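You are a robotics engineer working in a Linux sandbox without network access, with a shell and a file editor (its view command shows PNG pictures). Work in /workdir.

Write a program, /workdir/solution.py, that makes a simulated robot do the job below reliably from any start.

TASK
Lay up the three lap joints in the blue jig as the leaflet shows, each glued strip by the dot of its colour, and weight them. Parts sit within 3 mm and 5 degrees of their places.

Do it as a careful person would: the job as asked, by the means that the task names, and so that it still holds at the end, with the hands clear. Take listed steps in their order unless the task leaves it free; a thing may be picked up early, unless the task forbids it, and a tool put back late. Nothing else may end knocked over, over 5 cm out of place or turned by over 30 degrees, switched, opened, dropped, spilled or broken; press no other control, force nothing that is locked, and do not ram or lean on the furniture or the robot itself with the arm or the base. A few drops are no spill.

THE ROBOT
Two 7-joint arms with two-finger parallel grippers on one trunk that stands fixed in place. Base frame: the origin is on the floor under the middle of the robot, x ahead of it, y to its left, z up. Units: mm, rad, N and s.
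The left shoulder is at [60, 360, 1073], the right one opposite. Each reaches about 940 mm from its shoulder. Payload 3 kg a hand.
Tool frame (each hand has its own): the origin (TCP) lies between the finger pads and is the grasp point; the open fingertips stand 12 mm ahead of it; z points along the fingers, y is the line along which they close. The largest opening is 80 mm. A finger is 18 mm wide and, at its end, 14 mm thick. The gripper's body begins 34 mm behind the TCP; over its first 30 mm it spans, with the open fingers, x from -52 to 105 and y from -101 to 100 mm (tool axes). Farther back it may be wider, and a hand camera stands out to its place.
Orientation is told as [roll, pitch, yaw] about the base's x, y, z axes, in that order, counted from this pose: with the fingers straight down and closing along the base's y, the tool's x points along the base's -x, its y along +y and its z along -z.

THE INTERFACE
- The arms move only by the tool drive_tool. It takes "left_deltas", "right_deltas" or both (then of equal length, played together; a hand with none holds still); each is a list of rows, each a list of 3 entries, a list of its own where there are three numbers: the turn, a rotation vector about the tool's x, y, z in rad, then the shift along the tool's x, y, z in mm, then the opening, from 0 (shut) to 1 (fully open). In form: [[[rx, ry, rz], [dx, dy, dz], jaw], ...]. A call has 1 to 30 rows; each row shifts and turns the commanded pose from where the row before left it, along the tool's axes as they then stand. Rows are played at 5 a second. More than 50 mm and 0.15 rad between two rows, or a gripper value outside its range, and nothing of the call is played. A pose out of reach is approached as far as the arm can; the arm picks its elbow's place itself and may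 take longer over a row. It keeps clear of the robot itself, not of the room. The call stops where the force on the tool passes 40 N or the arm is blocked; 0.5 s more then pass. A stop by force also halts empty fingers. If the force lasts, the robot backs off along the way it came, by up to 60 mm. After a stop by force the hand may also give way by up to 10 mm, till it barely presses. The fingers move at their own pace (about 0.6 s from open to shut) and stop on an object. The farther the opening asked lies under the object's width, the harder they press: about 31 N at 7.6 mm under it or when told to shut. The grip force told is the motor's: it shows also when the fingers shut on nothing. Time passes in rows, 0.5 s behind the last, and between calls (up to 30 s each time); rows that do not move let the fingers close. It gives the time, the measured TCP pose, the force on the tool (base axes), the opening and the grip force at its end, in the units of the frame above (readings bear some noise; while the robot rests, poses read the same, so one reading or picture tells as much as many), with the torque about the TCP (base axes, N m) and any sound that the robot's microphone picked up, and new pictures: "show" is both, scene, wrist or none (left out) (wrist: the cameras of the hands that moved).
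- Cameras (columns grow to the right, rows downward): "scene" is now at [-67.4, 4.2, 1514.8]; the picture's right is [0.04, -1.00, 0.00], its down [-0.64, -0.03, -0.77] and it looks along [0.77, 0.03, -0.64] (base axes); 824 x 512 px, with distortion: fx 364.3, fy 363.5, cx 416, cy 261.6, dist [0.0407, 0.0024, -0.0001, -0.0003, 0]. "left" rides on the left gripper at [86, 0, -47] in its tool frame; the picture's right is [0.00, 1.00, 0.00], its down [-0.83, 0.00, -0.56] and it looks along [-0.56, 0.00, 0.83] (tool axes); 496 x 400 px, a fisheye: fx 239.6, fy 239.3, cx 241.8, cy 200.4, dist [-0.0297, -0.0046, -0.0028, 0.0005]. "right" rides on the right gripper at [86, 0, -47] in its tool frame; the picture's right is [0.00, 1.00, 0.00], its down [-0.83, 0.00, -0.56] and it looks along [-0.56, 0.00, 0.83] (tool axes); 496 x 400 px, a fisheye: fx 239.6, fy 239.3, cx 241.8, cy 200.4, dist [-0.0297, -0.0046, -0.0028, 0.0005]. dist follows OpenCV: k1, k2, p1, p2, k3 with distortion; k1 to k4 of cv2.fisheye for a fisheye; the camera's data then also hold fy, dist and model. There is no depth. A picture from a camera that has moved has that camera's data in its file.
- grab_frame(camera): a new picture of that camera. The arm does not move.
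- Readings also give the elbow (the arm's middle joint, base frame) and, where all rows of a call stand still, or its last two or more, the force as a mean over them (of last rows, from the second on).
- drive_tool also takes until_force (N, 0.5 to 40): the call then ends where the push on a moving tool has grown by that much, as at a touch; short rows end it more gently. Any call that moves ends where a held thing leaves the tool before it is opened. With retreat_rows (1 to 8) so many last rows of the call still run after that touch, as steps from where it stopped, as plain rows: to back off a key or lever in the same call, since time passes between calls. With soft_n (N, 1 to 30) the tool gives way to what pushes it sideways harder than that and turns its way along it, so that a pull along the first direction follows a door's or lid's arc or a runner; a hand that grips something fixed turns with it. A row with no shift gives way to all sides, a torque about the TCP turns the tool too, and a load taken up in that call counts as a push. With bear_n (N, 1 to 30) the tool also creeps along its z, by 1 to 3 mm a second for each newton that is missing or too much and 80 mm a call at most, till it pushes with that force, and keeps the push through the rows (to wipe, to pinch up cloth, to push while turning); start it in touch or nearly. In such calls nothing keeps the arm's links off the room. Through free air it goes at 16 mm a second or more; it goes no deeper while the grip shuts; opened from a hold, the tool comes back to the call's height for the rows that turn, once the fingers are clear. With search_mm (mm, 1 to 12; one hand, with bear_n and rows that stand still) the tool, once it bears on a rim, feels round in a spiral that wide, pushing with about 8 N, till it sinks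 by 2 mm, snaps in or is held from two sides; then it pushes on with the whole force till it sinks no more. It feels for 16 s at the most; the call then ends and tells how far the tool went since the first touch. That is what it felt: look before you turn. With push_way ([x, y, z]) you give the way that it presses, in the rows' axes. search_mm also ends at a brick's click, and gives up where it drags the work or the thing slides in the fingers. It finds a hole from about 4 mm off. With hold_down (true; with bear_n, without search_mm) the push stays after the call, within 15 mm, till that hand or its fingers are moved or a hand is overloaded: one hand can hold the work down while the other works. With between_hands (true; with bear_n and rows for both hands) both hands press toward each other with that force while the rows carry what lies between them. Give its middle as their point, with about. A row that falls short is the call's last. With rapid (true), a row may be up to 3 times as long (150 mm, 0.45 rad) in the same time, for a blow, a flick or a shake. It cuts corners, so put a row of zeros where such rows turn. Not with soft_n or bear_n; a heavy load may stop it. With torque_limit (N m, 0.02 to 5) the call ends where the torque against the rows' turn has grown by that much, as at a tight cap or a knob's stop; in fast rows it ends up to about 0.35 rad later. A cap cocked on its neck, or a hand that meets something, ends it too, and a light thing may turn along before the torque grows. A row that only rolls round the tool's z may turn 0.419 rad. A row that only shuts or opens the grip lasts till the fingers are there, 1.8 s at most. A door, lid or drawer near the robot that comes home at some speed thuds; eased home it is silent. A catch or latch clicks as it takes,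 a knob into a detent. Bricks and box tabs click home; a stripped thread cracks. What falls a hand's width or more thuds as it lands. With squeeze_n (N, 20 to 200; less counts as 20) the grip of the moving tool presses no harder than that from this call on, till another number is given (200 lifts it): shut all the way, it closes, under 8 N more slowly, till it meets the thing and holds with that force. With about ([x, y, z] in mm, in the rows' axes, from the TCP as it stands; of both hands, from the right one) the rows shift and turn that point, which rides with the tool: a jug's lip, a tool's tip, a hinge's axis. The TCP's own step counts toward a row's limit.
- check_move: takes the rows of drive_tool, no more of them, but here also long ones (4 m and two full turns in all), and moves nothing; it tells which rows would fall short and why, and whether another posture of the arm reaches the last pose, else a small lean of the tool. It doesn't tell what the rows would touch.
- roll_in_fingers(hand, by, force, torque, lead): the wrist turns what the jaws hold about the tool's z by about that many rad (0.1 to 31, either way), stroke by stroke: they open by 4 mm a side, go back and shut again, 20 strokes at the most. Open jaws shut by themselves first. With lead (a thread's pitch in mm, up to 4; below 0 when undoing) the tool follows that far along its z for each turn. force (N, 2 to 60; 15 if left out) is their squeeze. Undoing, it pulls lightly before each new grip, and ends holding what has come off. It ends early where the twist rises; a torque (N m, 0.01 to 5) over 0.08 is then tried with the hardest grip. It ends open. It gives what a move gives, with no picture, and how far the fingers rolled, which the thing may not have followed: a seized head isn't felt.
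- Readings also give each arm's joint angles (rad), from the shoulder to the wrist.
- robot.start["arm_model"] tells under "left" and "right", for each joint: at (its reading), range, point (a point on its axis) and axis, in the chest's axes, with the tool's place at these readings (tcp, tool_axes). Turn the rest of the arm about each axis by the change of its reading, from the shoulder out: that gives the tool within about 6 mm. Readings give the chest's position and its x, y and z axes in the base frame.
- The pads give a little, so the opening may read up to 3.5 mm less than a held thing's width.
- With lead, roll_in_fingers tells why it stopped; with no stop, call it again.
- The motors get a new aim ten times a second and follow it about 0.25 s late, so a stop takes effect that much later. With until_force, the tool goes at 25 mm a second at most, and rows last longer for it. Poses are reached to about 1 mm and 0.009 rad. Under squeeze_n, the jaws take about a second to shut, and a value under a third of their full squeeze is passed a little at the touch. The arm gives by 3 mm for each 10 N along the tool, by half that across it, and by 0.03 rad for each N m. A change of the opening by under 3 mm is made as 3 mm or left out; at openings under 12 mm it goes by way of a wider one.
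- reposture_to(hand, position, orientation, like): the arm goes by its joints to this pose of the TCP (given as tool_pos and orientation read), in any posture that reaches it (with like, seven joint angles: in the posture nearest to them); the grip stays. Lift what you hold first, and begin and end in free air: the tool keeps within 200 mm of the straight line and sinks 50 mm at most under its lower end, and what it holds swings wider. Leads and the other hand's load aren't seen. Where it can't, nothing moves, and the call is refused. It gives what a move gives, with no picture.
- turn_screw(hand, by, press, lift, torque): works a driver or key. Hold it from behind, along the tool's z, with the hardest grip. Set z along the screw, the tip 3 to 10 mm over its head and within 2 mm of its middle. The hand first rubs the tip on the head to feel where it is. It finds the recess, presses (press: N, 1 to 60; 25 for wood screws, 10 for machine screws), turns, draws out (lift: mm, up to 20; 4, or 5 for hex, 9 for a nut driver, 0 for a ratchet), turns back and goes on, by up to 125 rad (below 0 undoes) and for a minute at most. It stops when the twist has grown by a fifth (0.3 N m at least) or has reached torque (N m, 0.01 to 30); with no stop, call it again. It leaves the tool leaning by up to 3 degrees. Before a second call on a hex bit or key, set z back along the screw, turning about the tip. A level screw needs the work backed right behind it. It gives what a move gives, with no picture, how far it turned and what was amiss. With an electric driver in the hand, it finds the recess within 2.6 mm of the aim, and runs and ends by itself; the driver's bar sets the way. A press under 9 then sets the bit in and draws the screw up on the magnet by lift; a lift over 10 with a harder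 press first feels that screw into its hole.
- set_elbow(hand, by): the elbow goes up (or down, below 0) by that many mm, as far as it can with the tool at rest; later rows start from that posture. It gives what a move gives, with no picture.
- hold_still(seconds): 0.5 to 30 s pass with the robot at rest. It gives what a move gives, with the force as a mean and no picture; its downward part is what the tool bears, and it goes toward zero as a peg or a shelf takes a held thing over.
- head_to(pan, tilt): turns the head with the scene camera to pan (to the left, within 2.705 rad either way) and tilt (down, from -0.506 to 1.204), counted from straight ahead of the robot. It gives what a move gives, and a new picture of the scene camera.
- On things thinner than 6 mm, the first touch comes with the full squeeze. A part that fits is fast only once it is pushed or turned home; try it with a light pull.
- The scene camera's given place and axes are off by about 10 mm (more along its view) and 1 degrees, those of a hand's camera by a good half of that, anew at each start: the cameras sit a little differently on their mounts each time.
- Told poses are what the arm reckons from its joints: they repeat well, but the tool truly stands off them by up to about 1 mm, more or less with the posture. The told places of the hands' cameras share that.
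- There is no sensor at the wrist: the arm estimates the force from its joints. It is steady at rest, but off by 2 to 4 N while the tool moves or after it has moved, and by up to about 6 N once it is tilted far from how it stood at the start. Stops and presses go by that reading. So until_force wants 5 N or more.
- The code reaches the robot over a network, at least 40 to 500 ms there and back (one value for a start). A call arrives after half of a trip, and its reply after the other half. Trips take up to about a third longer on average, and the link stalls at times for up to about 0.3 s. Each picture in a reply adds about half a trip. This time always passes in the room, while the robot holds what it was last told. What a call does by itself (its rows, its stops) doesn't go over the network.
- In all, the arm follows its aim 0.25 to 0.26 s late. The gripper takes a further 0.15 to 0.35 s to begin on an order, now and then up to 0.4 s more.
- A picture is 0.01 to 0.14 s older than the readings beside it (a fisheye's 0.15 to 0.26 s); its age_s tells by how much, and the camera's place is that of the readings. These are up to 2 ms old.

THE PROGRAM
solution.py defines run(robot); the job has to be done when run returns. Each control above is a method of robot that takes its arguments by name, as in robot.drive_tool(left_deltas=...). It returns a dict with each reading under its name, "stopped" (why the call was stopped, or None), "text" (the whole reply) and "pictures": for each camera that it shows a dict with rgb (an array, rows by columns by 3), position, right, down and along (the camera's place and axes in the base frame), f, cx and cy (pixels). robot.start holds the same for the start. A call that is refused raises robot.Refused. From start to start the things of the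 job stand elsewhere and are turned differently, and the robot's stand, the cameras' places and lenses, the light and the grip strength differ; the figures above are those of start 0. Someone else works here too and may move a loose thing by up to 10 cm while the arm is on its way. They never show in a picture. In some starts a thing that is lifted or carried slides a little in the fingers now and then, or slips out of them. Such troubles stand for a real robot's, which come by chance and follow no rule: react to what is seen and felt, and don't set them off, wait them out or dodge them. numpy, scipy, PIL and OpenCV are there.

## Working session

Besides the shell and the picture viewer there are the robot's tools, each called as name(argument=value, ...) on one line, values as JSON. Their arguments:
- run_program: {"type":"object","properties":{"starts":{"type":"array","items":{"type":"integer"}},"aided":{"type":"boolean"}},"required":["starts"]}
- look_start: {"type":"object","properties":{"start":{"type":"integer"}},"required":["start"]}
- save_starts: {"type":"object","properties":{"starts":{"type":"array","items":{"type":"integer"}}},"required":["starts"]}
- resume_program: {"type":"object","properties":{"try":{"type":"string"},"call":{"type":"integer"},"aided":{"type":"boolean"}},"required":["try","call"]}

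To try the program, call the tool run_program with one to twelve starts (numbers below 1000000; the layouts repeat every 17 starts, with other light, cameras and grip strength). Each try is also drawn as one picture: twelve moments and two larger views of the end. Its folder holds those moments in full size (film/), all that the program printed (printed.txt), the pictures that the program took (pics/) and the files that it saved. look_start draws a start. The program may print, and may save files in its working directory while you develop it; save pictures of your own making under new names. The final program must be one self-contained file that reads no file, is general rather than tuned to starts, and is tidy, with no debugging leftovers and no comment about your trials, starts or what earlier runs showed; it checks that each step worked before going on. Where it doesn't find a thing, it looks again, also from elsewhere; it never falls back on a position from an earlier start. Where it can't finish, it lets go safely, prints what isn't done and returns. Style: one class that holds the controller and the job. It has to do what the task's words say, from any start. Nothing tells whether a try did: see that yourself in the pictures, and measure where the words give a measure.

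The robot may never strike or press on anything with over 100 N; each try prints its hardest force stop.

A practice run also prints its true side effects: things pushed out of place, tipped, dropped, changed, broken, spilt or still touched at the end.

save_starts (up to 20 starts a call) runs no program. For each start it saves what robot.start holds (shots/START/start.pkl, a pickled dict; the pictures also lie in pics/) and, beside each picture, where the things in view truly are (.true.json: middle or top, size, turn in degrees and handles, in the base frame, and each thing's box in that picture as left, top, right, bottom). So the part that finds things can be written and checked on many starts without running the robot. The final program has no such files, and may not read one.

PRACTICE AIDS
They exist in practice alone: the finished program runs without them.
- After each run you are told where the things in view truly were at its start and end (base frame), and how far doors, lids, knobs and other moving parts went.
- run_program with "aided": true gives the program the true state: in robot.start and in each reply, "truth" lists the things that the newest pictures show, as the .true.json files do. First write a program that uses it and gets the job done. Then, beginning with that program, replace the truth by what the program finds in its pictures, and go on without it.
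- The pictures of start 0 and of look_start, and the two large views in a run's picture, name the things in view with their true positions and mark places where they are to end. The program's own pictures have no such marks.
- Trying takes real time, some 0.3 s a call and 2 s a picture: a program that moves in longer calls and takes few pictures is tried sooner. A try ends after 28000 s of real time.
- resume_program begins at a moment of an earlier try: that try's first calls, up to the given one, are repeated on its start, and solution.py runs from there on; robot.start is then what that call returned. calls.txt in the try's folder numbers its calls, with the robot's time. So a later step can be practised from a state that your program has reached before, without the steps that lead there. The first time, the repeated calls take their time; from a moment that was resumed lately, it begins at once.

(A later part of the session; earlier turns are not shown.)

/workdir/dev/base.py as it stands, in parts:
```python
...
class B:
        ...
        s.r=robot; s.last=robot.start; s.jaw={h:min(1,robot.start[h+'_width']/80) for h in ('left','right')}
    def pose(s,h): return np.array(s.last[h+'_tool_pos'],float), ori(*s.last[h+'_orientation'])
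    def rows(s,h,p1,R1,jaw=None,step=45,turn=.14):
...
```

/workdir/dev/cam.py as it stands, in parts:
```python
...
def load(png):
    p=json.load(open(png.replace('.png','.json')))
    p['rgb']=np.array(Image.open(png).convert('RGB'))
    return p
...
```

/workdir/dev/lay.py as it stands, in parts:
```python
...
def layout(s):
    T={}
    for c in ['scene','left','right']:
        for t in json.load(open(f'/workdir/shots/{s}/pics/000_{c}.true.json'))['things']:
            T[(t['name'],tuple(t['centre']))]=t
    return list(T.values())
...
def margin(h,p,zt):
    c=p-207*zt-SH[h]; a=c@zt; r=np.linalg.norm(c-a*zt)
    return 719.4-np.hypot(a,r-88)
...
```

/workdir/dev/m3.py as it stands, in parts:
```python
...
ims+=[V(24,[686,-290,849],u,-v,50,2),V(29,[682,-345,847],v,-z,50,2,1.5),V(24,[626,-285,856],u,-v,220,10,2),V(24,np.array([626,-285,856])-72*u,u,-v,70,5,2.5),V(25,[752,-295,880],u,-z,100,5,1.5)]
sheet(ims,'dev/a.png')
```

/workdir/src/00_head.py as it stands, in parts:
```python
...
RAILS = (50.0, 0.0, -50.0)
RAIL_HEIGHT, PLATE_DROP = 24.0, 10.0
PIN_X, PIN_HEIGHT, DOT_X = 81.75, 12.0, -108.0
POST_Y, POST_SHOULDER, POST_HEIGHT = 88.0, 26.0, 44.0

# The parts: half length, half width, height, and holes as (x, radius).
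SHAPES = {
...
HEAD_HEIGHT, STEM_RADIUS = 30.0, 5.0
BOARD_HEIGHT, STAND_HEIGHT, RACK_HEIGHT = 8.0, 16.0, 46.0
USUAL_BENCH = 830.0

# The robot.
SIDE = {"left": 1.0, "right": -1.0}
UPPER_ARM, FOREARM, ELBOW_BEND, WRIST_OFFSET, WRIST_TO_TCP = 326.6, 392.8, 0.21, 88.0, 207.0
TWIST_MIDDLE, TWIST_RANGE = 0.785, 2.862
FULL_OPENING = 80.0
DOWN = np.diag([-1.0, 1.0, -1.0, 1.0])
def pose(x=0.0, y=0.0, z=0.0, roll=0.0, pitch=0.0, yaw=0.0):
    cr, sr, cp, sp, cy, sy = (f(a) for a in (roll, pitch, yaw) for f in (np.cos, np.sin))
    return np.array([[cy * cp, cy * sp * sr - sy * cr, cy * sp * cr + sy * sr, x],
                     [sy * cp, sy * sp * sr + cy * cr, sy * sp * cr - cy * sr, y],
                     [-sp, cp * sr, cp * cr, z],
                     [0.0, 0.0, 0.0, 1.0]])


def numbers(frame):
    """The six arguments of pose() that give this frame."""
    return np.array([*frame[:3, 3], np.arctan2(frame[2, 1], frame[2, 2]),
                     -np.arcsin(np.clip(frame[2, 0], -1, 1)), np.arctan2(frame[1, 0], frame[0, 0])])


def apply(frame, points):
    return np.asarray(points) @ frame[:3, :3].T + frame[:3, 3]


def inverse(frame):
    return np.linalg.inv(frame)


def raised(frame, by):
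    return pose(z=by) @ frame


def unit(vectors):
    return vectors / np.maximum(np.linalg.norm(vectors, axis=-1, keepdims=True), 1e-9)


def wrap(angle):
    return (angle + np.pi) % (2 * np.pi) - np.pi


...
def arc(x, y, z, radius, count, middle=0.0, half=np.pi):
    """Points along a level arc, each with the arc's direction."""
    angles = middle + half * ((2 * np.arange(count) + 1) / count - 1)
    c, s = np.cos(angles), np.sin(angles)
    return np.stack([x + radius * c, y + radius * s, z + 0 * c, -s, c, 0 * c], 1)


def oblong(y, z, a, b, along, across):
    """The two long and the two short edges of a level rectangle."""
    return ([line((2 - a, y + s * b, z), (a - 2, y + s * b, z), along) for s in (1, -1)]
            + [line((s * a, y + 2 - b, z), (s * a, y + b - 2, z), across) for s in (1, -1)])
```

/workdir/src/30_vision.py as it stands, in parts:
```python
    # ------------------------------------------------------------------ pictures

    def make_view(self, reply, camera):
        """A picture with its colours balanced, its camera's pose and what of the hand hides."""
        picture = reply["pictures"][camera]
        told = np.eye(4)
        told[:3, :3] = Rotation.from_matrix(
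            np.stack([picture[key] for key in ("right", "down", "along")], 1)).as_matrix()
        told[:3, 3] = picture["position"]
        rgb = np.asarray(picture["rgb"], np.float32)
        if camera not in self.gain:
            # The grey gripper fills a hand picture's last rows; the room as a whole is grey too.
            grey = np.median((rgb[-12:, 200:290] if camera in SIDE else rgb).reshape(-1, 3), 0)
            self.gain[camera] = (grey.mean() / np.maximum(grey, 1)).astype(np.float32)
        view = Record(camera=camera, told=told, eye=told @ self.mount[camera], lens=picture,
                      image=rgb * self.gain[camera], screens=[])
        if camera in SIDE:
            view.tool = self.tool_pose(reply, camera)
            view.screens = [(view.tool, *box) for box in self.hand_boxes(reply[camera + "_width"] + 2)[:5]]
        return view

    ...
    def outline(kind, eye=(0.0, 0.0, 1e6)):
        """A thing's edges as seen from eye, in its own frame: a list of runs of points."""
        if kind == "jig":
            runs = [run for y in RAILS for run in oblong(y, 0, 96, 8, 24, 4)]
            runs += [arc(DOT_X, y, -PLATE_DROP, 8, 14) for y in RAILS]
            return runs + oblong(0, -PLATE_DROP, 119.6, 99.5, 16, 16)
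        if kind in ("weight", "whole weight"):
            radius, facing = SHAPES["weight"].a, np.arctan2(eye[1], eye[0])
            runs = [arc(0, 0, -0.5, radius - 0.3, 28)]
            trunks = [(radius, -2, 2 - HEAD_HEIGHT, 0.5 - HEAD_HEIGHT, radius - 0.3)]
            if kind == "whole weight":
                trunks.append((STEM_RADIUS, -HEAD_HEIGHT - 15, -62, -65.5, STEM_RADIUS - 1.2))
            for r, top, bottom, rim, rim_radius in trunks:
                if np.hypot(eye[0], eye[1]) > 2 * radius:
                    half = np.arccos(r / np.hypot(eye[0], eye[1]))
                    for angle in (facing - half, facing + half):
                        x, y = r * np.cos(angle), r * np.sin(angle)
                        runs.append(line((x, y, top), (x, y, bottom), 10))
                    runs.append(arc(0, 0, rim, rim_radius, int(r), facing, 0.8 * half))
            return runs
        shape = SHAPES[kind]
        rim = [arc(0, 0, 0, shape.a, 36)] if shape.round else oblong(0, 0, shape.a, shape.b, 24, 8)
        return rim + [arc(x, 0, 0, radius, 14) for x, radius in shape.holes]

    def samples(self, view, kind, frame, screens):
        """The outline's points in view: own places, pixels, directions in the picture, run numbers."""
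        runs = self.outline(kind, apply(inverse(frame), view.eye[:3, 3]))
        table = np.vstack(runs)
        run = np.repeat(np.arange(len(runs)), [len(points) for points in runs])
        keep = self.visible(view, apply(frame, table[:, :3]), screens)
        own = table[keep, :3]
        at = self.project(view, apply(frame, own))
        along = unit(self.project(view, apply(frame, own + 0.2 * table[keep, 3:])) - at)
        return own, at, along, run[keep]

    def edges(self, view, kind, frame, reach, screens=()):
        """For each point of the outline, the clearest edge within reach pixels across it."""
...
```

```bash
cd /workdir && python - <<'E'
s=open('src/00_head.py').read()
s=s.replace('''PIN_X, PIN_HEIGHT, DOT_X = 81.75, 12.0, -108.0
''','''PIN_X, PIN_HEIGHT, DOT_X = 81.75, 12.0, -108.0
GUIDE_X, GUIDE_Y, GUIDE_HEIGHT = 22.0, 16.0, 10.0
''')
s=s.replace('''UPPER_ARM, FOREARM, ELBOW_BEND, WRIST_OFFSET, WRIST_TO_TCP = 326.6, 392.8, 0.21, 88.0, 207.0
''','''SHOULDER = {hand: np.array([60.0, 360.0 * side, 1073.0]) for hand, side in SIDE.items()}
ARM_LENGTH, WRIST_OFFSET, WRIST_TO_TCP = 719.4, 88.0, 207.0
''')
s=s.rstrip()+'''


def corners(low, high):
    return np.array(list(itertools.product(*zip(low, high))), float)


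def gap(one, other):
    """How far apart two frames' origins are, seen from above."""
    return np.linalg.norm(one[:2, 3] - other[:2, 3])


def tilt(frame):
    return np.arccos(np.clip(frame[2, 2], -1, 1))


def levelled(frame):
    return pose(*frame[:3, 3], yaw=numbers(frame)[5])


'''
open('src/00_head.py','w').write(s)

s=open('src/30_vision.py').read()
old=s[s.index('        shape = SHAPES[kind]\n        rim ='):s.index('    def samples(')]
new='''        shape = SHAPES[kind]
        rim = [arc(0, 0, 0, shape.a, 36)] if shape.round else oblong(0, 0, shape.a, shape.b, 24, 8)
        if kind == "bar":
            # Its dark sides merge with its top, so the sides that face the eye show their lower edges.
            for run, facing in zip(rim, (eye[1] > shape.b, eye[1] < -shape.b, eye[0] > shape.a, eye[0] < -shape.a)):
                run[:, 2] -= shape.height * facing
        return rim + [arc(x, 0, 0, radius, 14) for x, radius in shape.holes]

'''
open('src/30_vision.py','w').write(s.replace(old,new))
E
cat > src/10_init.py <<'E'
class LapJointJob:
    """Finds the jig and the parts with the cameras, and lays the parts up one by one."""

    def __init__(self, robot):
        self.robot = robot
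        self.reply = robot.start
        self.aim = {hand: self.stance(hand, self.tool_pose(robot.start, hand)) for hand in SIDE}
        self.opening = dict.fromkeys(SIDE, FULL_OPENING)
        self.hand = None
        self.gain = {}
        self.mount = {camera: np.eye(4) for camera in (*SIDE, "scene")}
        self.bench = USUAL_BENCH
        self.jig = None
        self.seats = []
        self.loose = []
        self.load = None

E
cat > src/20_body.py <<'E'
    # ------------------------------------------------------------------ the arms

    @staticmethod
    def tool_pose(reply, hand):
        return pose(*reply[hand + "_tool_pos"], *reply[hand + "_orientation"]) @ DOWN

    @property
    def tool(self):
        return self.tool_pose(self.reply, self.hand)

    @staticmethod
    def hand_boxes(narrow, wide):
        """The hand as boxes in the tool frame, for openings in that range: pads, fingers, body and camera."""
        n, w = narrow / 2, wide / 2
        boxes = [((-9, n, -6), (9, w + 14, 12)), ((-9, -w - 14, -6), (9, -n, 12)),
                 ((-12, n + 5, -34), (12, w + 24, -6)), ((-12, -w - 24, -34), (12, -n - 5, -6)),
                 ((-20, -102, -95), (20, 102, -34)), ((-24, -102, -95), (24, 102, -48)),
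                 ((-52, -17, -82), (-24, 17, -42)), ((72, -15, -85), (98, 15, -45)), ((24, -15, -95), (110, 15, -58))]
        return [(np.array(low, float), np.array(high, float)) for low, high in boxes]

    @staticmethod
    def reach(hand, tool):
        """The reach that the arm has to spare at a pose, and the wrist's twist from the middle of its range."""
        x, y, z = (SHOULDER[hand] - tool[:3, 3]) @ tool[:3, :3]
        spare = ARM_LENGTH - np.hypot(z + WRIST_TO_TCP, np.hypot(x, y) - WRIST_OFFSET)
        return spare, wrap(np.arctan2(y, x) + SIDE[hand] * TWIST_MIDDLE)

    def stance(self, hand, tool):
        """A tool pose as six numbers, with the yaw counted the way that the wrist can wind."""
        values = numbers(tool @ DOWN)
        x, y = values[:2] - SHOULDER[hand][:2]
        rough = np.arctan2(y, x) + self.reach(hand, tool)[1] - SIDE[hand] * TWIST_MIDDLE
        values[5] = rough + wrap(values[5] - rough)
        return values

    def within_reach(self, hand, stance):
        """The stance, drawn toward the shoulder if the arm is too short for it."""
        stance = np.array(stance, float)
        for _ in range(3):
            lack = max(LEAST_SPARE - 2 - self.reach(hand, pose(*stance) @ DOWN)[0], 0)
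            stance[:2] += lack * unit(SHOULDER[hand][:2] - stance[:2])
        return stance

    def drive(self, stances, step=40.0, **options):
        """Move the working hand straight from stance to stance. Tells whether it got there."""
        hand = self.hand
        path = [self.aim[hand]]
        for goal in stances:
            goal = self.within_reach(hand, goal)
            way = goal - path[-1]
            count = int(max(np.linalg.norm(way[:3]) / step, np.abs(way[3:]).sum() / 0.13)) + 1
            path += [self.within_reach(hand, goal - way * k / count) for k in reversed(range(count))]
        for first in range(0, len(path) - 1, 30):
            some = path[first:first + 31]
            moves = [DOWN @ inverse(pose(*one)) @ pose(*other) @ DOWN for one, other in zip(some, some[1:])]
            rows = [[Rotation.from_matrix(move[:3, :3]).as_rotvec().tolist(), move[:3, 3].tolist(),
                     self.opening[hand] / FULL_OPENING] for move in moves]
            self.reply = self.robot.drive_tool(**{hand + "_deltas": rows}, **options)
            self.aim[hand] = some[-1]
            reached = self.stance(hand, self.tool)
            miss = reached - some[-1]
            if self.reply["stopped"] or np.linalg.norm(miss[:3]) > 8 or np.abs(wrap(miss[3:])).max() > 0.08:
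                self.aim[hand] = reached
                return False
        return True

    def nudge(self, tool, **options):
        """Move by just what lies between the measured pose and this one."""
        way = numbers(tool @ DOWN) - numbers(self.tool @ DOWN)
        way[3:] = wrap(way[3:])
        return self.drive([self.aim[self.hand] + way], **options)

    def rise(self, by, step=15.0):
        return self.drive([self.aim[self.hand] + [0, 0, by, 0, 0, 0]], step)

    def lower(self, by, step=3.0, force=8.0):
        """Go straight down, but only till the hand meets something. Tells whether the way was free."""
        return self.drive([self.aim[self.hand] - [0, 0, by, 0, 0, 0]], step, until_force=force)

    def safe_height(self, stance):
        """The TCP's height at which the hand and its load pass over everything."""
        points = [corners(*box) for box in self.hand_boxes(0, FULL_OPENING / 2)]
        if self.load:
            shape = SHAPES[self.load.kind]
            points.append(apply(self.load.held, corners((-shape.a, -shape.b, -shape.height), (shape.a, shape.b, 0))))
        hang = stance[2] - apply(pose(*stance) @ DOWN, np.vstack(points))[:, 2].min()
        tops = [self.bench + RACK_HEIGHT + HEAD_HEIGHT] + [part.pose[2, 3] for part in self.laid() + self.loose]
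        return max(tops) + 10 + hang

    def travel(self, tool):
        """Go up, and across above everything, to a pose at or above this one."""
        up, over = self.aim[self.hand].copy(), self.stance(self.hand, tool)
        height = max(self.safe_height(up), self.safe_height(over))
        up[2], over[2] = max(up[2], height), max(over[2], height)
        return self.drive([up, over], 25.0 if self.load else 40.0)

    def set_opening(self, opening):
        self.opening[self.hand] = opening
        self.drive([self.aim[self.hand]])

    def look(self):
        self.drive([self.aim[self.hand]], show="wrist")
        return self.make_view(self.reply, self.hand)

    def park(self):
        """Take the working hand back from the bench, out of the other's way."""
        self.opening[self.hand] = FULL_OPENING
        self.travel(pose(430, 480 * SIDE[self.hand], 1130) @ DOWN)

    def use(self, hand):
        if hand != self.hand:
            self.park()
            self.hand = hand

E
sed -i 's/self.hand_boxes(reply\[camera + "_width"\] + 2)\[:5\]/self.hand_boxes(width + 1.5, width + 4)[:5]/; s/            view.tool = self.tool_pose(reply, camera)/            view.tool, width = self.tool_pose(reply, camera), reply[camera + "_width"]/' src/30_vision.py
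sed -i 's/^FULL_OPENING = 80.0/FULL_OPENING, LEAST_SPARE = 80.0, 5.0/' src/00_head.py
cat > src/50_plan.py <<'E'
    # ------------------------------------------------------------------ planning grips

    def laid(self):
        """The parts that are in the jig, with their poses in the base frame."""
        return [Record(kind=seat.kind, pose=self.jig @ seat.filled) for seat in self.seats if seat.filled is not None]

    def blocks(self, without):
        """What stands on the bench: each its top's frame, half length, half width and whether it is round."""
        blocks = [(self.jig @ pose(z=-PLATE_DROP), 120, 100, False)]
        for y, side in itertools.product(RAILS, (1, -1)):
            blocks += [(self.jig @ pose(48 * side, y), 48, 8, False),
                       (self.jig @ pose(PIN_X * side, y, PIN_HEIGHT), 3, 3, True),
                       (self.jig @ pose(GUIDE_X * side, y + GUIDE_Y, GUIDE_HEIGHT), 2.5, 2.5, True),
                       (self.jig @ pose(GUIDE_X * side, y - GUIDE_Y, GUIDE_HEIGHT), 2.5, 2.5, True)]
        for y in (POST_Y, -POST_Y):
            blocks += [(self.jig @ pose(0, y, POST_SHOULDER), 8, 8, True),
                       (self.jig @ pose(0, y, POST_HEIGHT), 4, 4, True)]
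        for part in self.laid() + self.loose:
            shape = SHAPES[part.kind]
            if part is not without:
                blocks.append((part.pose, shape.a, shape.b, shape.round))
        for part in self.loose:
            shape, rim = SHAPES[part.kind], 16 if part.kind == "weight" else 35
            blocks.append((raised(part.pose, -part.room), shape.a + rim, shape.b + rim, shape.round))
        return blocks

    def ground(self, margin, without=None):
        """A map of heights, a cell to the millimetre, with everything widened by the margin."""
        heights = np.full(MAP_SIZE[::-1], self.bench, np.float32)
        for frame, a, b, is_round in sorted(self.blocks(without), key=lambda block: block[0][2, 3]):
            rim = arc(0, 0, 0, 1, 20)[:, :3] if is_round else np.array([(1, 1, 0), (1, -1, 0), (-1, -1, 0), (-1, 1, 0)])
            cells = apply(frame, rim * [a + margin, b + margin, 0])[:, :2] - MAP_CORNER
            cv2.fillConvexPoly(heights, np.rint(8 * cells).astype(np.int32), float(frame[2, 3]), shift=3)
        return heights

    def hand_cloud(self, kind):
        """Points on the hand's surface as it opens round such a part; all but the pads keep 2 mm off."""
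        width, cloud = 2 * SHAPES[kind].b, []
        for number, (low, high) in enumerate(self.hand_boxes(width, width + JAW_PLAY)):
            extra = 0 if number < 2 else 2
            axes = [np.linspace(a - extra, b + extra, int((b - a) / 4) + 2) for a, b in zip(low, high)]
            points = np.stack(np.meshgrid(*axes), -1).reshape(-1, 3)
            cloud.append(points[((points <= low - extra) | (points >= high + extra)).any(1)])
        return np.vstack(cloud)

    @staticmethod
    def clearance(heights, points):
        i, j = np.clip(np.rint(points[:, :2] - MAP_CORNER).astype(int), 0, np.array(MAP_SIZE) - 1).T
        return (points[:, 2] - heights[j, i]).min()

    def pose_cost(self, hand, tool, cloud, grounds):
        """How awkward it is to work at this pose; infinite if the hand cannot."""
        (spare, twist), (spare_above, _) = self.reach(hand, tool), self.reach(hand, raised(tool, 45))
        spare = min(spare, spare_above)
        if spare < LEAST_SPARE or abs(twist) > TWIST_RANGE - 0.02:
            return np.inf
        points = apply(tool, cloud)
        if self.clearance(grounds[0], points) < 0.1:
            return np.inf
        camera_out = max(tool[0, 0], 0)
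        return (0.3 * max(25 - spare, 0) + 20 * max(abs(twist) - TWIST_RANGE + 0.2, 0) + 0.3 * abs(twist)
                + 4 * camera_out + 4 * (self.clearance(grounds[1], points) < 0.1))

    @staticmethod
    def grips(part):
        """Ways to hold a part, the plainest first: each a cost and the tool's pose in the part's frame."""
        shape = SHAPES[part.kind]
        depth = min(part.room - (2.2 if part.room > 6 else 0.2), shape.grip_depth)
        sides, offsets = ((0, np.pi), range(-6, 31, 4)) if part.kind == "strip" else ((0,), (0,))
        rolls = (0, 3, -3, 5, -5, 7, -7) if part.kind in ("strip", "disc") else (0, 7, -7, 14, -14)
        grips = []
        for side, offset, pitch, roll in itertools.product(sides, offsets, range(-25, 36, 5), rolls):
            p, r = np.radians(pitch), np.radians(roll)
            drop = abs(np.sin(r)) * np.cos(p)
            outer = shape.b + JAW_PLAY / 2 + 14
            if depth - (outer + shape.b) * drop < min(depth, shape.least_depth):
                continue
            height = 12 * np.cos(p) * np.cos(r) + 9 * abs(np.sin(p)) + outer * drop - depth
            # A leaning hand is shifted so that the middle of what the pads cover lies at the offset.
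            shift = np.sin(p) * min(12 - depth / 2, 12) * (1 if shape.round else 0)
            grip = pose(offset, 0, height, yaw=side) @ pose(shift, 0, 0, r, p) @ DOWN
            cost = 0.25 * abs(pitch) + 0.9 * abs(roll) + 0.08 * abs(offset - 14) * (part.kind == "strip")
            grips.append((cost, grip))
        return sorted(grips, key=lambda entry: entry[0])

    def best_spin(self, hand, kind, frame, grip, cloud, grounds):
        """The cheapest of the turns under which the part looks the same: its cost and the turn."""
        spins = {"strip": [0], "bar": [0, np.pi]}.get(kind, np.radians(np.arange(0, 360, 6)))
        return min((self.pose_cost(hand, frame @ pose(yaw=spin) @ grip, cloud, grounds), spin) for spin in spins)

    def plan(self, part, goal, hands=tuple(SIDE)):
        """The best way to take a part from where it lies to the goal pose, or None."""
        cloud = self.hand_cloud(part.kind)
        grounds = [self.ground(margin, part) for margin in (2, 5)]
        best = Record(cost=np.inf)
        for (cost, grip), hand in itertools.product(self.grips(part), hands):
            if cost >= best.cost:
                break
            put_cost, put_spin = self.best_spin(hand, part.kind, goal, grip, cloud, grounds)
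            if cost + put_cost < best.cost:
                take_cost, take_spin = self.best_spin(hand, part.kind, part.pose, grip, cloud, grounds)
                cost += put_cost + take_cost + 2 * (hand != self.hand)
                if cost < best.cost:
                    best = Record(cost=cost, part=part, hand=hand, grip=grip, take_spin=take_spin, put_spin=put_spin)
        return best if best.cost < np.inf else None

E
python - <<'E'
s=open('/workdir/src/00_head.py').read()
a=s.index('# The parts:'); b=s.index('GLUE_X')
s=s[:a]+'''# The parts: half length, half width, height, holes as (x, radius), and how far below the top the
# fingertips should and must reach.
SHAPES = {
    "strip": Record(a=50.0, b=12.5, height=2.0, round=False, holes=[(38.0, 3.6)], grip_depth=7.8, least_depth=3.4),
    "disc": Record(a=12.0, b=12.0, height=2.5, round=True, holes=[(0.0, 3.7)], grip_depth=8.0, least_depth=4.0),
    "bar": Record(a=100.0, b=13.0, height=10.0, round=False, grip_depth=14.0, least_depth=8.0,
                  holes=[(-88.0, 5.3), (-50.0, 6.3), (0.0, 6.3), (50.0, 6.3), (88.0, 5.3)]),
    "weight": Record(a=14.5, b=14.5, height=66.0, round=True, holes=[], grip_depth=23.0, least_depth=10.0),
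}
'''+s[b:]
s=s.replace('FULL_OPENING, LEAST_SPARE = 80.0, 5.0','FULL_OPENING, JAW_PLAY, LEAST_SPARE = 80.0, 9.0, 5.0')
s=s.replace('USUAL_BENCH = 830.0\n','USUAL_BENCH = 830.0\nMAP_CORNER, MAP_SIZE = (250, -900), (900, 1800)\n')
open('/workdir/src/00_head.py','w').write(s)
E
cat > dev/off.py <<'E'
import sys,pickle,time,glob; sys.path.insert(0,'/workdir/dev')
exec(''.join(open(f).read() for f in sorted(glob.glob('/workdir/src/[0-8]*.py'))))
from lay import layout
np.set_printoptions(precision=2,suppress=True,linewidth=170)
def job():
    return LapJointJob(Record(start=pickle.load(open('/workdir/shots/0/start.pkl','rb'))))
def reply(l):
    h=l['hand']; r={'pictures':{h:l['pic']}}
    if h!='scene': r.update({h+'_tool_pos':l['pos'],h+'_orientation':l['ori'],h+'_width':l['w']})
    return r
def draw(j,v,items,scale=2):
    im=cv2.resize(np.clip(v.image,0,255).astype(np.uint8),None,fx=scale,fy=scale,interpolation=cv2.INTER_CUBIC)
    for it in items:
        kind,fr=it[:2]; scr=it[2] if len(it)>2 else ()
        f=j.edges(v,kind,fr,2,scr)
        own,at,_,_=j.samples(v,kind,fr,scr)
        for p,g in zip(at,f.good&(np.abs(f.offset)<1.3)):
            cv2.circle(im,(int((p[0]+.5)*scale),int((p[1]+.5)*scale)),1,(0,255,0) if g else (255,0,255),-1)
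    return im
def save(ims,name='dev/a.png',cols=2):
    while len(ims)%cols: ims=ims+[np.zeros_like(ims[0])]
    cv2.imwrite(name,np.vstack([np.hstack(ims[i:i+cols]) for i in range(0,len(ims),cols)])[...,::-1])
E
cat > dev/t5.py <<'E'
from off import *
for s in (map(int,sys.argv[1:]) if sys.argv[1:] else range(17)):
    j=job(); T=layout(s); j.hand='left'
    t=[t for t in T if t['name']=='bonding jig'][0]; j.jig=pose(*t['centre'][:2],854,yaw=np.radians(t['yaw']))
    for t in T:
        n=t['name']; kind=n.split()[-1]
        if kind not in SHAPES: continue
        top={'strip':848,'disc':848.5,'bar':856,'weight':906}[kind]
        j.loose.append(Record(kind=kind,name=n,pose=pose(*t['centre'][:2],top,yaw=np.radians(t['yaw'])+np.pi*('glued' in n)),room=30 if kind=='weight' else top-838))
    M=dict(zip(RAILS,('laminate','copper','aluminium')))
    order=sorted(RAILS,key=lambda y:-apply(j.jig,(0,y,0))[0])
    S=[('strip',f'glued {M[y]} strip',pose(-43.75,y,2,yaw=np.pi)) for y in order]+[('disc','spacer disc',pose(81.75,y,2.5)) for y in order]+[('strip',f'plain {M[y]} strip',pose(43.75,y,4.5)) for y in order]+[('bar','guide bar',pose(0,0,36,yaw=np.pi/2))]+[('weight','plunger weight',pose(0,y,70.5)) for y in order]
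    print('== layout',s); t0=time.time()
    for kind,name,place in S:
        P=[j.plan(p,j.jig@place) for p in j.loose if p.name==name]; P=[p for p in P if p]
        if not P:
            print('   NONE',name,place[1,3]); p=[p for p in j.loose if p.name==name][0]
        else:
            pl=min(P,key=lambda p:p.cost); p=pl.part; j.hand=pl.hand
            a=p.pose@pose(yaw=pl.take_spin)@pl.grip; b=j.jig@place@pose(yaw=pl.put_spin)@pl.grip; g=numbers(pl.grip@DOWN)
            if pl.cost>6 or sys.argv[1:]: print(f"   {name:22s} {place[1,3]:4.0f} {pl.hand:5s} cost {pl.cost:4.1f} off {g[0]:4.1f} z {g[2]:4.1f} roll {np.degrees(g[3]):3.0f} pitch {np.degrees(g[4]):3.0f} yaw {np.degrees(j.stance(pl.hand,a)[5]):4.0f} {np.degrees(j.stance(pl.hand,b)[5]):4.0f} spare {j.reach(pl.hand,a)[0]:4.0f} {j.reach(pl.hand,b)[0]:4.0f} twist {j.reach(pl.hand,a)[1]:5.2f} {j.reach(pl.hand,b)[1]:5.2f}")
        j.loose=[q for q in j.loose if q is not p]; j.seats.append(Record(kind=kind,filled=place))
    print('   time',round(time.time()-t0,1))
E
python dev/t5.py
```

```text
== layout 0
   spacer disc              50 right cost  6.6 off  0.0 z  4.0 roll   0 pitch  -0 yaw  -44   84 spare  125   34 twist -1.79  0.24
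   spacer disc             -50 right cost  6.9 off -1.4 z  5.4 roll   0 pitch -10 yaw   -2   84 spare  177  143 twist -1.00  0.24
   plain laminate strip     50 left  cost  7.9 off 10.0 z  4.9 roll   0 pitch  -5 yaw  -88  -90 spare  190   27 twist -0.63 -0.33
   time 6.5
== layout 1
   spacer disc              50 right cost  7.4 off -0.7 z  4.7 roll   0 pitch  -5 yaw   41   84 spare  146   63 twist -0.10  0.33
   spacer disc             -50 right cost  6.8 off -1.4 z  5.4 roll   0 pitch -10 yaw    5   84 spare  160  164 twist -0.84  0.30
   plain laminate strip     50 left  cost 11.4 off 14.0 z  6.6 roll   0 pitch -20 yaw  -82  -90 spare  215   25 twist -0.57 -0.36
   time 6.7
== layout 2
   glued laminate strip     50 right cost 23.1 off  2.0 z  9.3 roll  -5 pitch -25 yaw   88    8 spare    8  169 twist  0.14 -0.96
   glued copper strip        0 right cost  9.6 off 10.0 z  6.6 roll   0 pitch -20 yaw   88    8 spare   26  144 twist  0.08 -0.96
   glued aluminium strip   -50 right cost 14.7 off 10.0 z  6.9 roll   0 pitch -25 yaw   88    8 spare   12  147 twist  0.32 -1.05
   spacer disc             -50 right cost  6.9 off -1.4 z  5.4 roll   0 pitch -10 yaw   19   14 spare  190  239 twist -0.32 -0.95
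   plain aluminium strip   -50 left  cost  7.3 off 14.0 z  4.2 roll   0 pitch  -0 yaw   88    8 spare   82   53 twist  2.55  1.62
   time 6.5
== layout 3
   glued laminate strip     50 left  cost 12.8 off 30.0 z  6.9 roll   0 pitch -25 yaw  -94  -90 spare  143   23 twist -0.81 -0.37
   spacer disc              50 right cost  6.2 off  0.0 z  4.0 roll   0 pitch  -0 yaw   24   84 spare  133   96 twist -0.13  0.50
   spacer disc             -50 right cost  6.8 off -1.4 z  5.4 roll   0 pitch -10 yaw   -0   84 spare  167  204 twist -0.62  0.54
   plain aluminium strip   -50 left  cost 11.5 off 14.0 z  6.6 roll   0 pitch -20 yaw  -94  -90 spare   83   25 twist -0.73 -0.13
   time 5.8
== layout 4
   glued laminate strip     50 left  cost 19.9 off 30.0 z  8.3 roll   3 pitch -25 yaw  -88  -90 spare  157    7 twist -0.76 -0.44
   glued copper strip        0 left  cost  8.2 off 14.0 z  6.1 roll   0 pitch -15 yaw  -88  -90 spare  200   24 twist -0.67 -0.34
   spacer disc              50 right cost  7.4 off -0.7 z  4.7 roll   0 pitch  -5 yaw   36   84 spare  114   42 twist -0.05  0.47
   spacer disc             -50 right cost  6.8 off -1.4 z  5.4 roll   0 pitch -10 yaw    6   84 spare  138  146 twist -0.66  0.47
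   plain copper strip        0 right cost  9.0 off 22.0 z  6.1 roll   0 pitch -15 yaw   92   90 spare   24   93 twist  0.30  0.60
   plain aluminium strip   -50 left  cost 12.6 off -2.0 z  6.6 roll   0 pitch -20 yaw  -88  -90 spare   86   25 twist -0.70 -0.23
   time 5.8
== layout 5
   glued laminate strip     50 left  cost  6.9 off 26.0 z  4.9 roll   0 pitch  -5 yaw  -87  -90 spare  128   25 twist -0.84 -0.50
   spacer disc              50 right cost 18.0 off  3.4 z  6.7 roll   0 pitch  25 yaw  143  -96 spare  117   27 twist  1.25 -2.72
   spacer disc             -50 right cost  6.9 off -1.4 z  5.4 roll   0 pitch -10 yaw    5   84 spare  122   98 twist -0.93  0.27
   plain laminate strip     50 left  cost 18.2 off  2.0 z  8.3 roll   3 pitch -25 yaw  -87  -90 spare  194   18 twist -0.74 -0.47
   plunger weight           50 right cost  6.4 off -0.2 z -8.3 roll   0 pitch -25 yaw   53   48 spare   72   28 twist -0.02 -0.38
   time 6.5
== layout 6
   spacer disc              50 right cost  6.1 off  0.0 z  4.0 roll   0 pitch  -0 yaw   37   84 spare  180   71 twist -0.05  0.37
   spacer disc             -50 right cost  6.8 off -1.4 z  5.4 roll   0 pitch -10 yaw    7   84 spare  218  181 twist -0.65  0.38
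   plain copper strip        0 right cost  7.0 off 18.0 z  5.6 roll   0 pitch -10 yaw   74   90 spare   27  123 twist -0.15  0.48
   plain aluminium strip   -50 left  cost  7.4 off 14.0 z  4.2 roll   0 pitch  -0 yaw -106  -90 spare   89   47 twist -0.92 -0.12
   time 5.3
== layout 7
   spacer disc              50 right cost  6.6 off  0.0 z  4.0 roll   0 pitch  -0 yaw  -41   84 spare  164   54 twist -1.70  0.30
   spacer disc             -50 right cost  6.8 off -1.4 z  5.4 roll   0 pitch -10 yaw    7   84 spare  213  164 twist -0.77  0.30
   plain laminate strip     50 right cost  9.8 off 18.0 z  6.6 roll   0 pitch -20 yaw   82   90 spare   24   70 twist -0.05  0.50
   plain copper strip        0 left  cost  6.8 off 14.0 z  4.2 roll   0 pitch  -0 yaw  -98  -90 spare  147   35 twist -0.72 -0.21
   time 6.6
== layout 8
   spacer disc              50 right cost  6.2 off  0.0 z  4.0 roll   0 pitch  -0 yaw   49   84 spare  163   71 twist  0.14  0.37
   spacer disc             -50 right cost  6.8 off -1.4 z  5.4 roll   0 pitch -10 yaw   13   84 spare  205  181 twist -0.55  0.38
   plain copper strip        0 left  cost  8.7 off 14.0 z  5.6 roll   0 pitch -10 yaw  -90  -90 spare  158   27 twist -0.58 -0.21
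   time 5.0
== layout 9
   glued laminate strip     50 left  cost  8.2 off 14.0 z  6.1 roll   0 pitch -15 yaw  -83  -90 spare  170   24 twist -0.64 -0.34
   spacer disc              50 right cost  7.4 off -0.7 z  4.7 roll   0 pitch  -5 yaw   33   84 spare  141   91 twist -0.05  0.46
   spacer disc             -50 right cost  6.8 off -1.4 z  5.4 roll   0 pitch -10 yaw    3   84 spare  164  195 twist -0.67  0.46
   plain copper strip        0 left  cost 12.5 off -2.0 z  6.6 roll   0 pitch -20 yaw  -83  -90 spare  140   25 twist -0.49 -0.23
   time 5.7
== layout 10
   glued laminate strip     50 left  cost  7.2 off 26.0 z  4.9 roll   0 pitch  -5 yaw  -94  -90 spare   85   25 twist -1.00 -0.50
   spacer disc              50 right cost 16.0 off -0.7 z  7.3 roll  -5 pitch  -5 yaw   57   90 spare  103   12 twist  0.11  0.38
   spacer disc             -50 right cost  6.8 off -1.4 z  5.4 roll   0 pitch -10 yaw   21   84 spare  125   98 twist -0.58  0.27
   plain laminate strip     50 left  cost 18.5 off  2.0 z  8.3 roll   3 pitch -25 yaw  -94  -90 spare  167   18 twist -0.91 -0.47
   plain copper strip        0 left  cost  6.2 off 10.0 z  4.9 roll   0 pitch  -5 yaw  -94  -90 spare  103   27 twist -0.79 -0.33
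   plunger weight           50 right cost  6.4 off -0.2 z -8.3 roll   0 pitch -25 yaw   51   48 spare   71   28 twist  0.11 -0.38
   time 6.3
== layout 11
   spacer disc              50 right cost  6.6 off  0.0 z  4.0 roll   0 pitch  -0 yaw  -37   84 spare  146   34 twist -1.73  0.24
   spacer disc             -50 right cost  6.8 off -1.4 z  5.4 roll   0 pitch -10 yaw   17   84 spare  191  143 twist -0.69  0.24
   plain laminate strip     50 left  cost  8.5 off 10.0 z  4.9 roll   0 pitch  -5 yaw  -98  -90 spare  235   27 twist -0.87 -0.33
   time 7.3
== layout 12
   glued laminate strip     50 left  cost 10.4 off 22.0 z  6.6 roll   0 pitch -20 yaw  -88  -90 spare   88   24 twist -0.86 -0.52
   glued aluminium strip   -50 left  cost  7.0 off 14.0 z  5.8 roll   3 pitch  -0 yaw  -88  -90 spare   27  100 twist -0.59 -0.34
   spacer disc              50 right cost  9.4 off -1.4 z  5.4 roll   0 pitch -10 yaw   40   84 spare  147   23 twist -0.04  0.38
   spacer disc             -50 right cost  6.8 off -1.4 z  5.4 roll   0 pitch -10 yaw    4   84 spare  153  117 twist -0.79  0.33
   plain laminate strip     50 left  cost 24.0 off  2.0 z  9.3 roll   5 pitch -25 yaw  -88  -90 spare  158    5 twist -0.69 -0.41
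   plain copper strip        0 left  cost  9.4 off 14.0 z  6.6 roll   0 pitch -20 yaw  -88  -90 spare   81   25 twist -0.65 -0.36
   time 5.8
== layout 13
   glued laminate strip     50 left  cost 10.4 off 22.0 z  6.6 roll   0 pitch -20 yaw  -88  -90 spare   98   24 twist -0.87 -0.52
   spacer disc              50 right cost  9.4 off -1.4 z  5.4 roll   0 pitch -10 yaw   37   84 spare  106   23 twist -0.12  0.38
   spacer disc             -50 right cost  6.9 off -1.4 z  5.4 roll   0 pitch -10 yaw    1   84 spare  104  117 twist -0.87  0.33
   plain laminate strip     50 left  cost 24.0 off  2.0 z  9.3 roll   5 pitch -25 yaw  -88  -90 spare  171    5 twist -0.71 -0.41
   plain copper strip        0 left  cost  9.4 off 14.0 z  6.6 roll   0 pitch -20 yaw  -88  -90 spare   94   25 twist -0.67 -0.36
   time 5.9
== layout 14
   spacer disc              50 right cost  6.6 off  0.0 z  4.0 roll   0 pitch  -0 yaw  -33   84 spare  140   71 twist -1.50  0.37
   spacer disc             -50 right cost  6.8 off -1.4 z  5.4 roll   0 pitch -10 yaw   15   84 spare  177  181 twist -0.56  0.38
   plain copper strip        0 right cost  6.5 off 18.0 z  4.9 roll   0 pitch  -5 yaw   88   90 spare   23  118 twist  0.10  0.45
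   plain aluminium strip   -50 left  cost  6.4 off 14.0 z  4.2 roll   0 pitch  -0 yaw  -92  -90 spare  114   47 twist -0.67 -0.12
   time 5.4
== layout 15
   glued laminate strip     50 left  cost  8.5 off 14.0 z  6.1 roll   0 pitch -15 yaw  -94  -90 spare  164   24 twist -0.76 -0.34
   spacer disc              50 right cost  6.2 off  0.0 z  4.0 roll   0 pitch  -0 yaw   54   84 spare  120   85 twist  0.29  0.43
   spacer disc             -50 right cost  6.7 off -1.4 z  5.4 roll   0 pitch -10 yaw   24   84 spare  174  195 twist -0.27  0.46
   plain aluminium strip   -50 left  cost  7.8 off 14.0 z  4.9 roll   0 pitch  -5 yaw  -94  -90 spare  102   26 twist -0.67 -0.09
   time 5.3
== layout 16
   glued laminate strip     50 left  cost 10.4 off 22.0 z  6.6 roll   0 pitch -20 yaw  -87  -90 spare  137   24 twist -0.85 -0.52
   spacer disc              50 right cost  9.4 off -1.4 z  5.4 roll   0 pitch -10 yaw   45   84 spare  120   23 twist -0.00  0.38
   spacer disc             -50 right cost  6.8 off -1.4 z  5.4 roll   0 pitch -10 yaw   15   84 spare  129  117 twist -0.64  0.33
   plain laminate strip     50 right cost 14.5 off 18.0 z  8.1 roll  -3 pitch -20 yaw   93   90 spare   18   33 twist  0.19  0.51
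   plain copper strip        0 left  cost 11.4 off 14.0 z  6.6 roll   0 pitch -20 yaw  -87  -90 spare  127   25 twist -0.64 -0.36
   time 5.6
```

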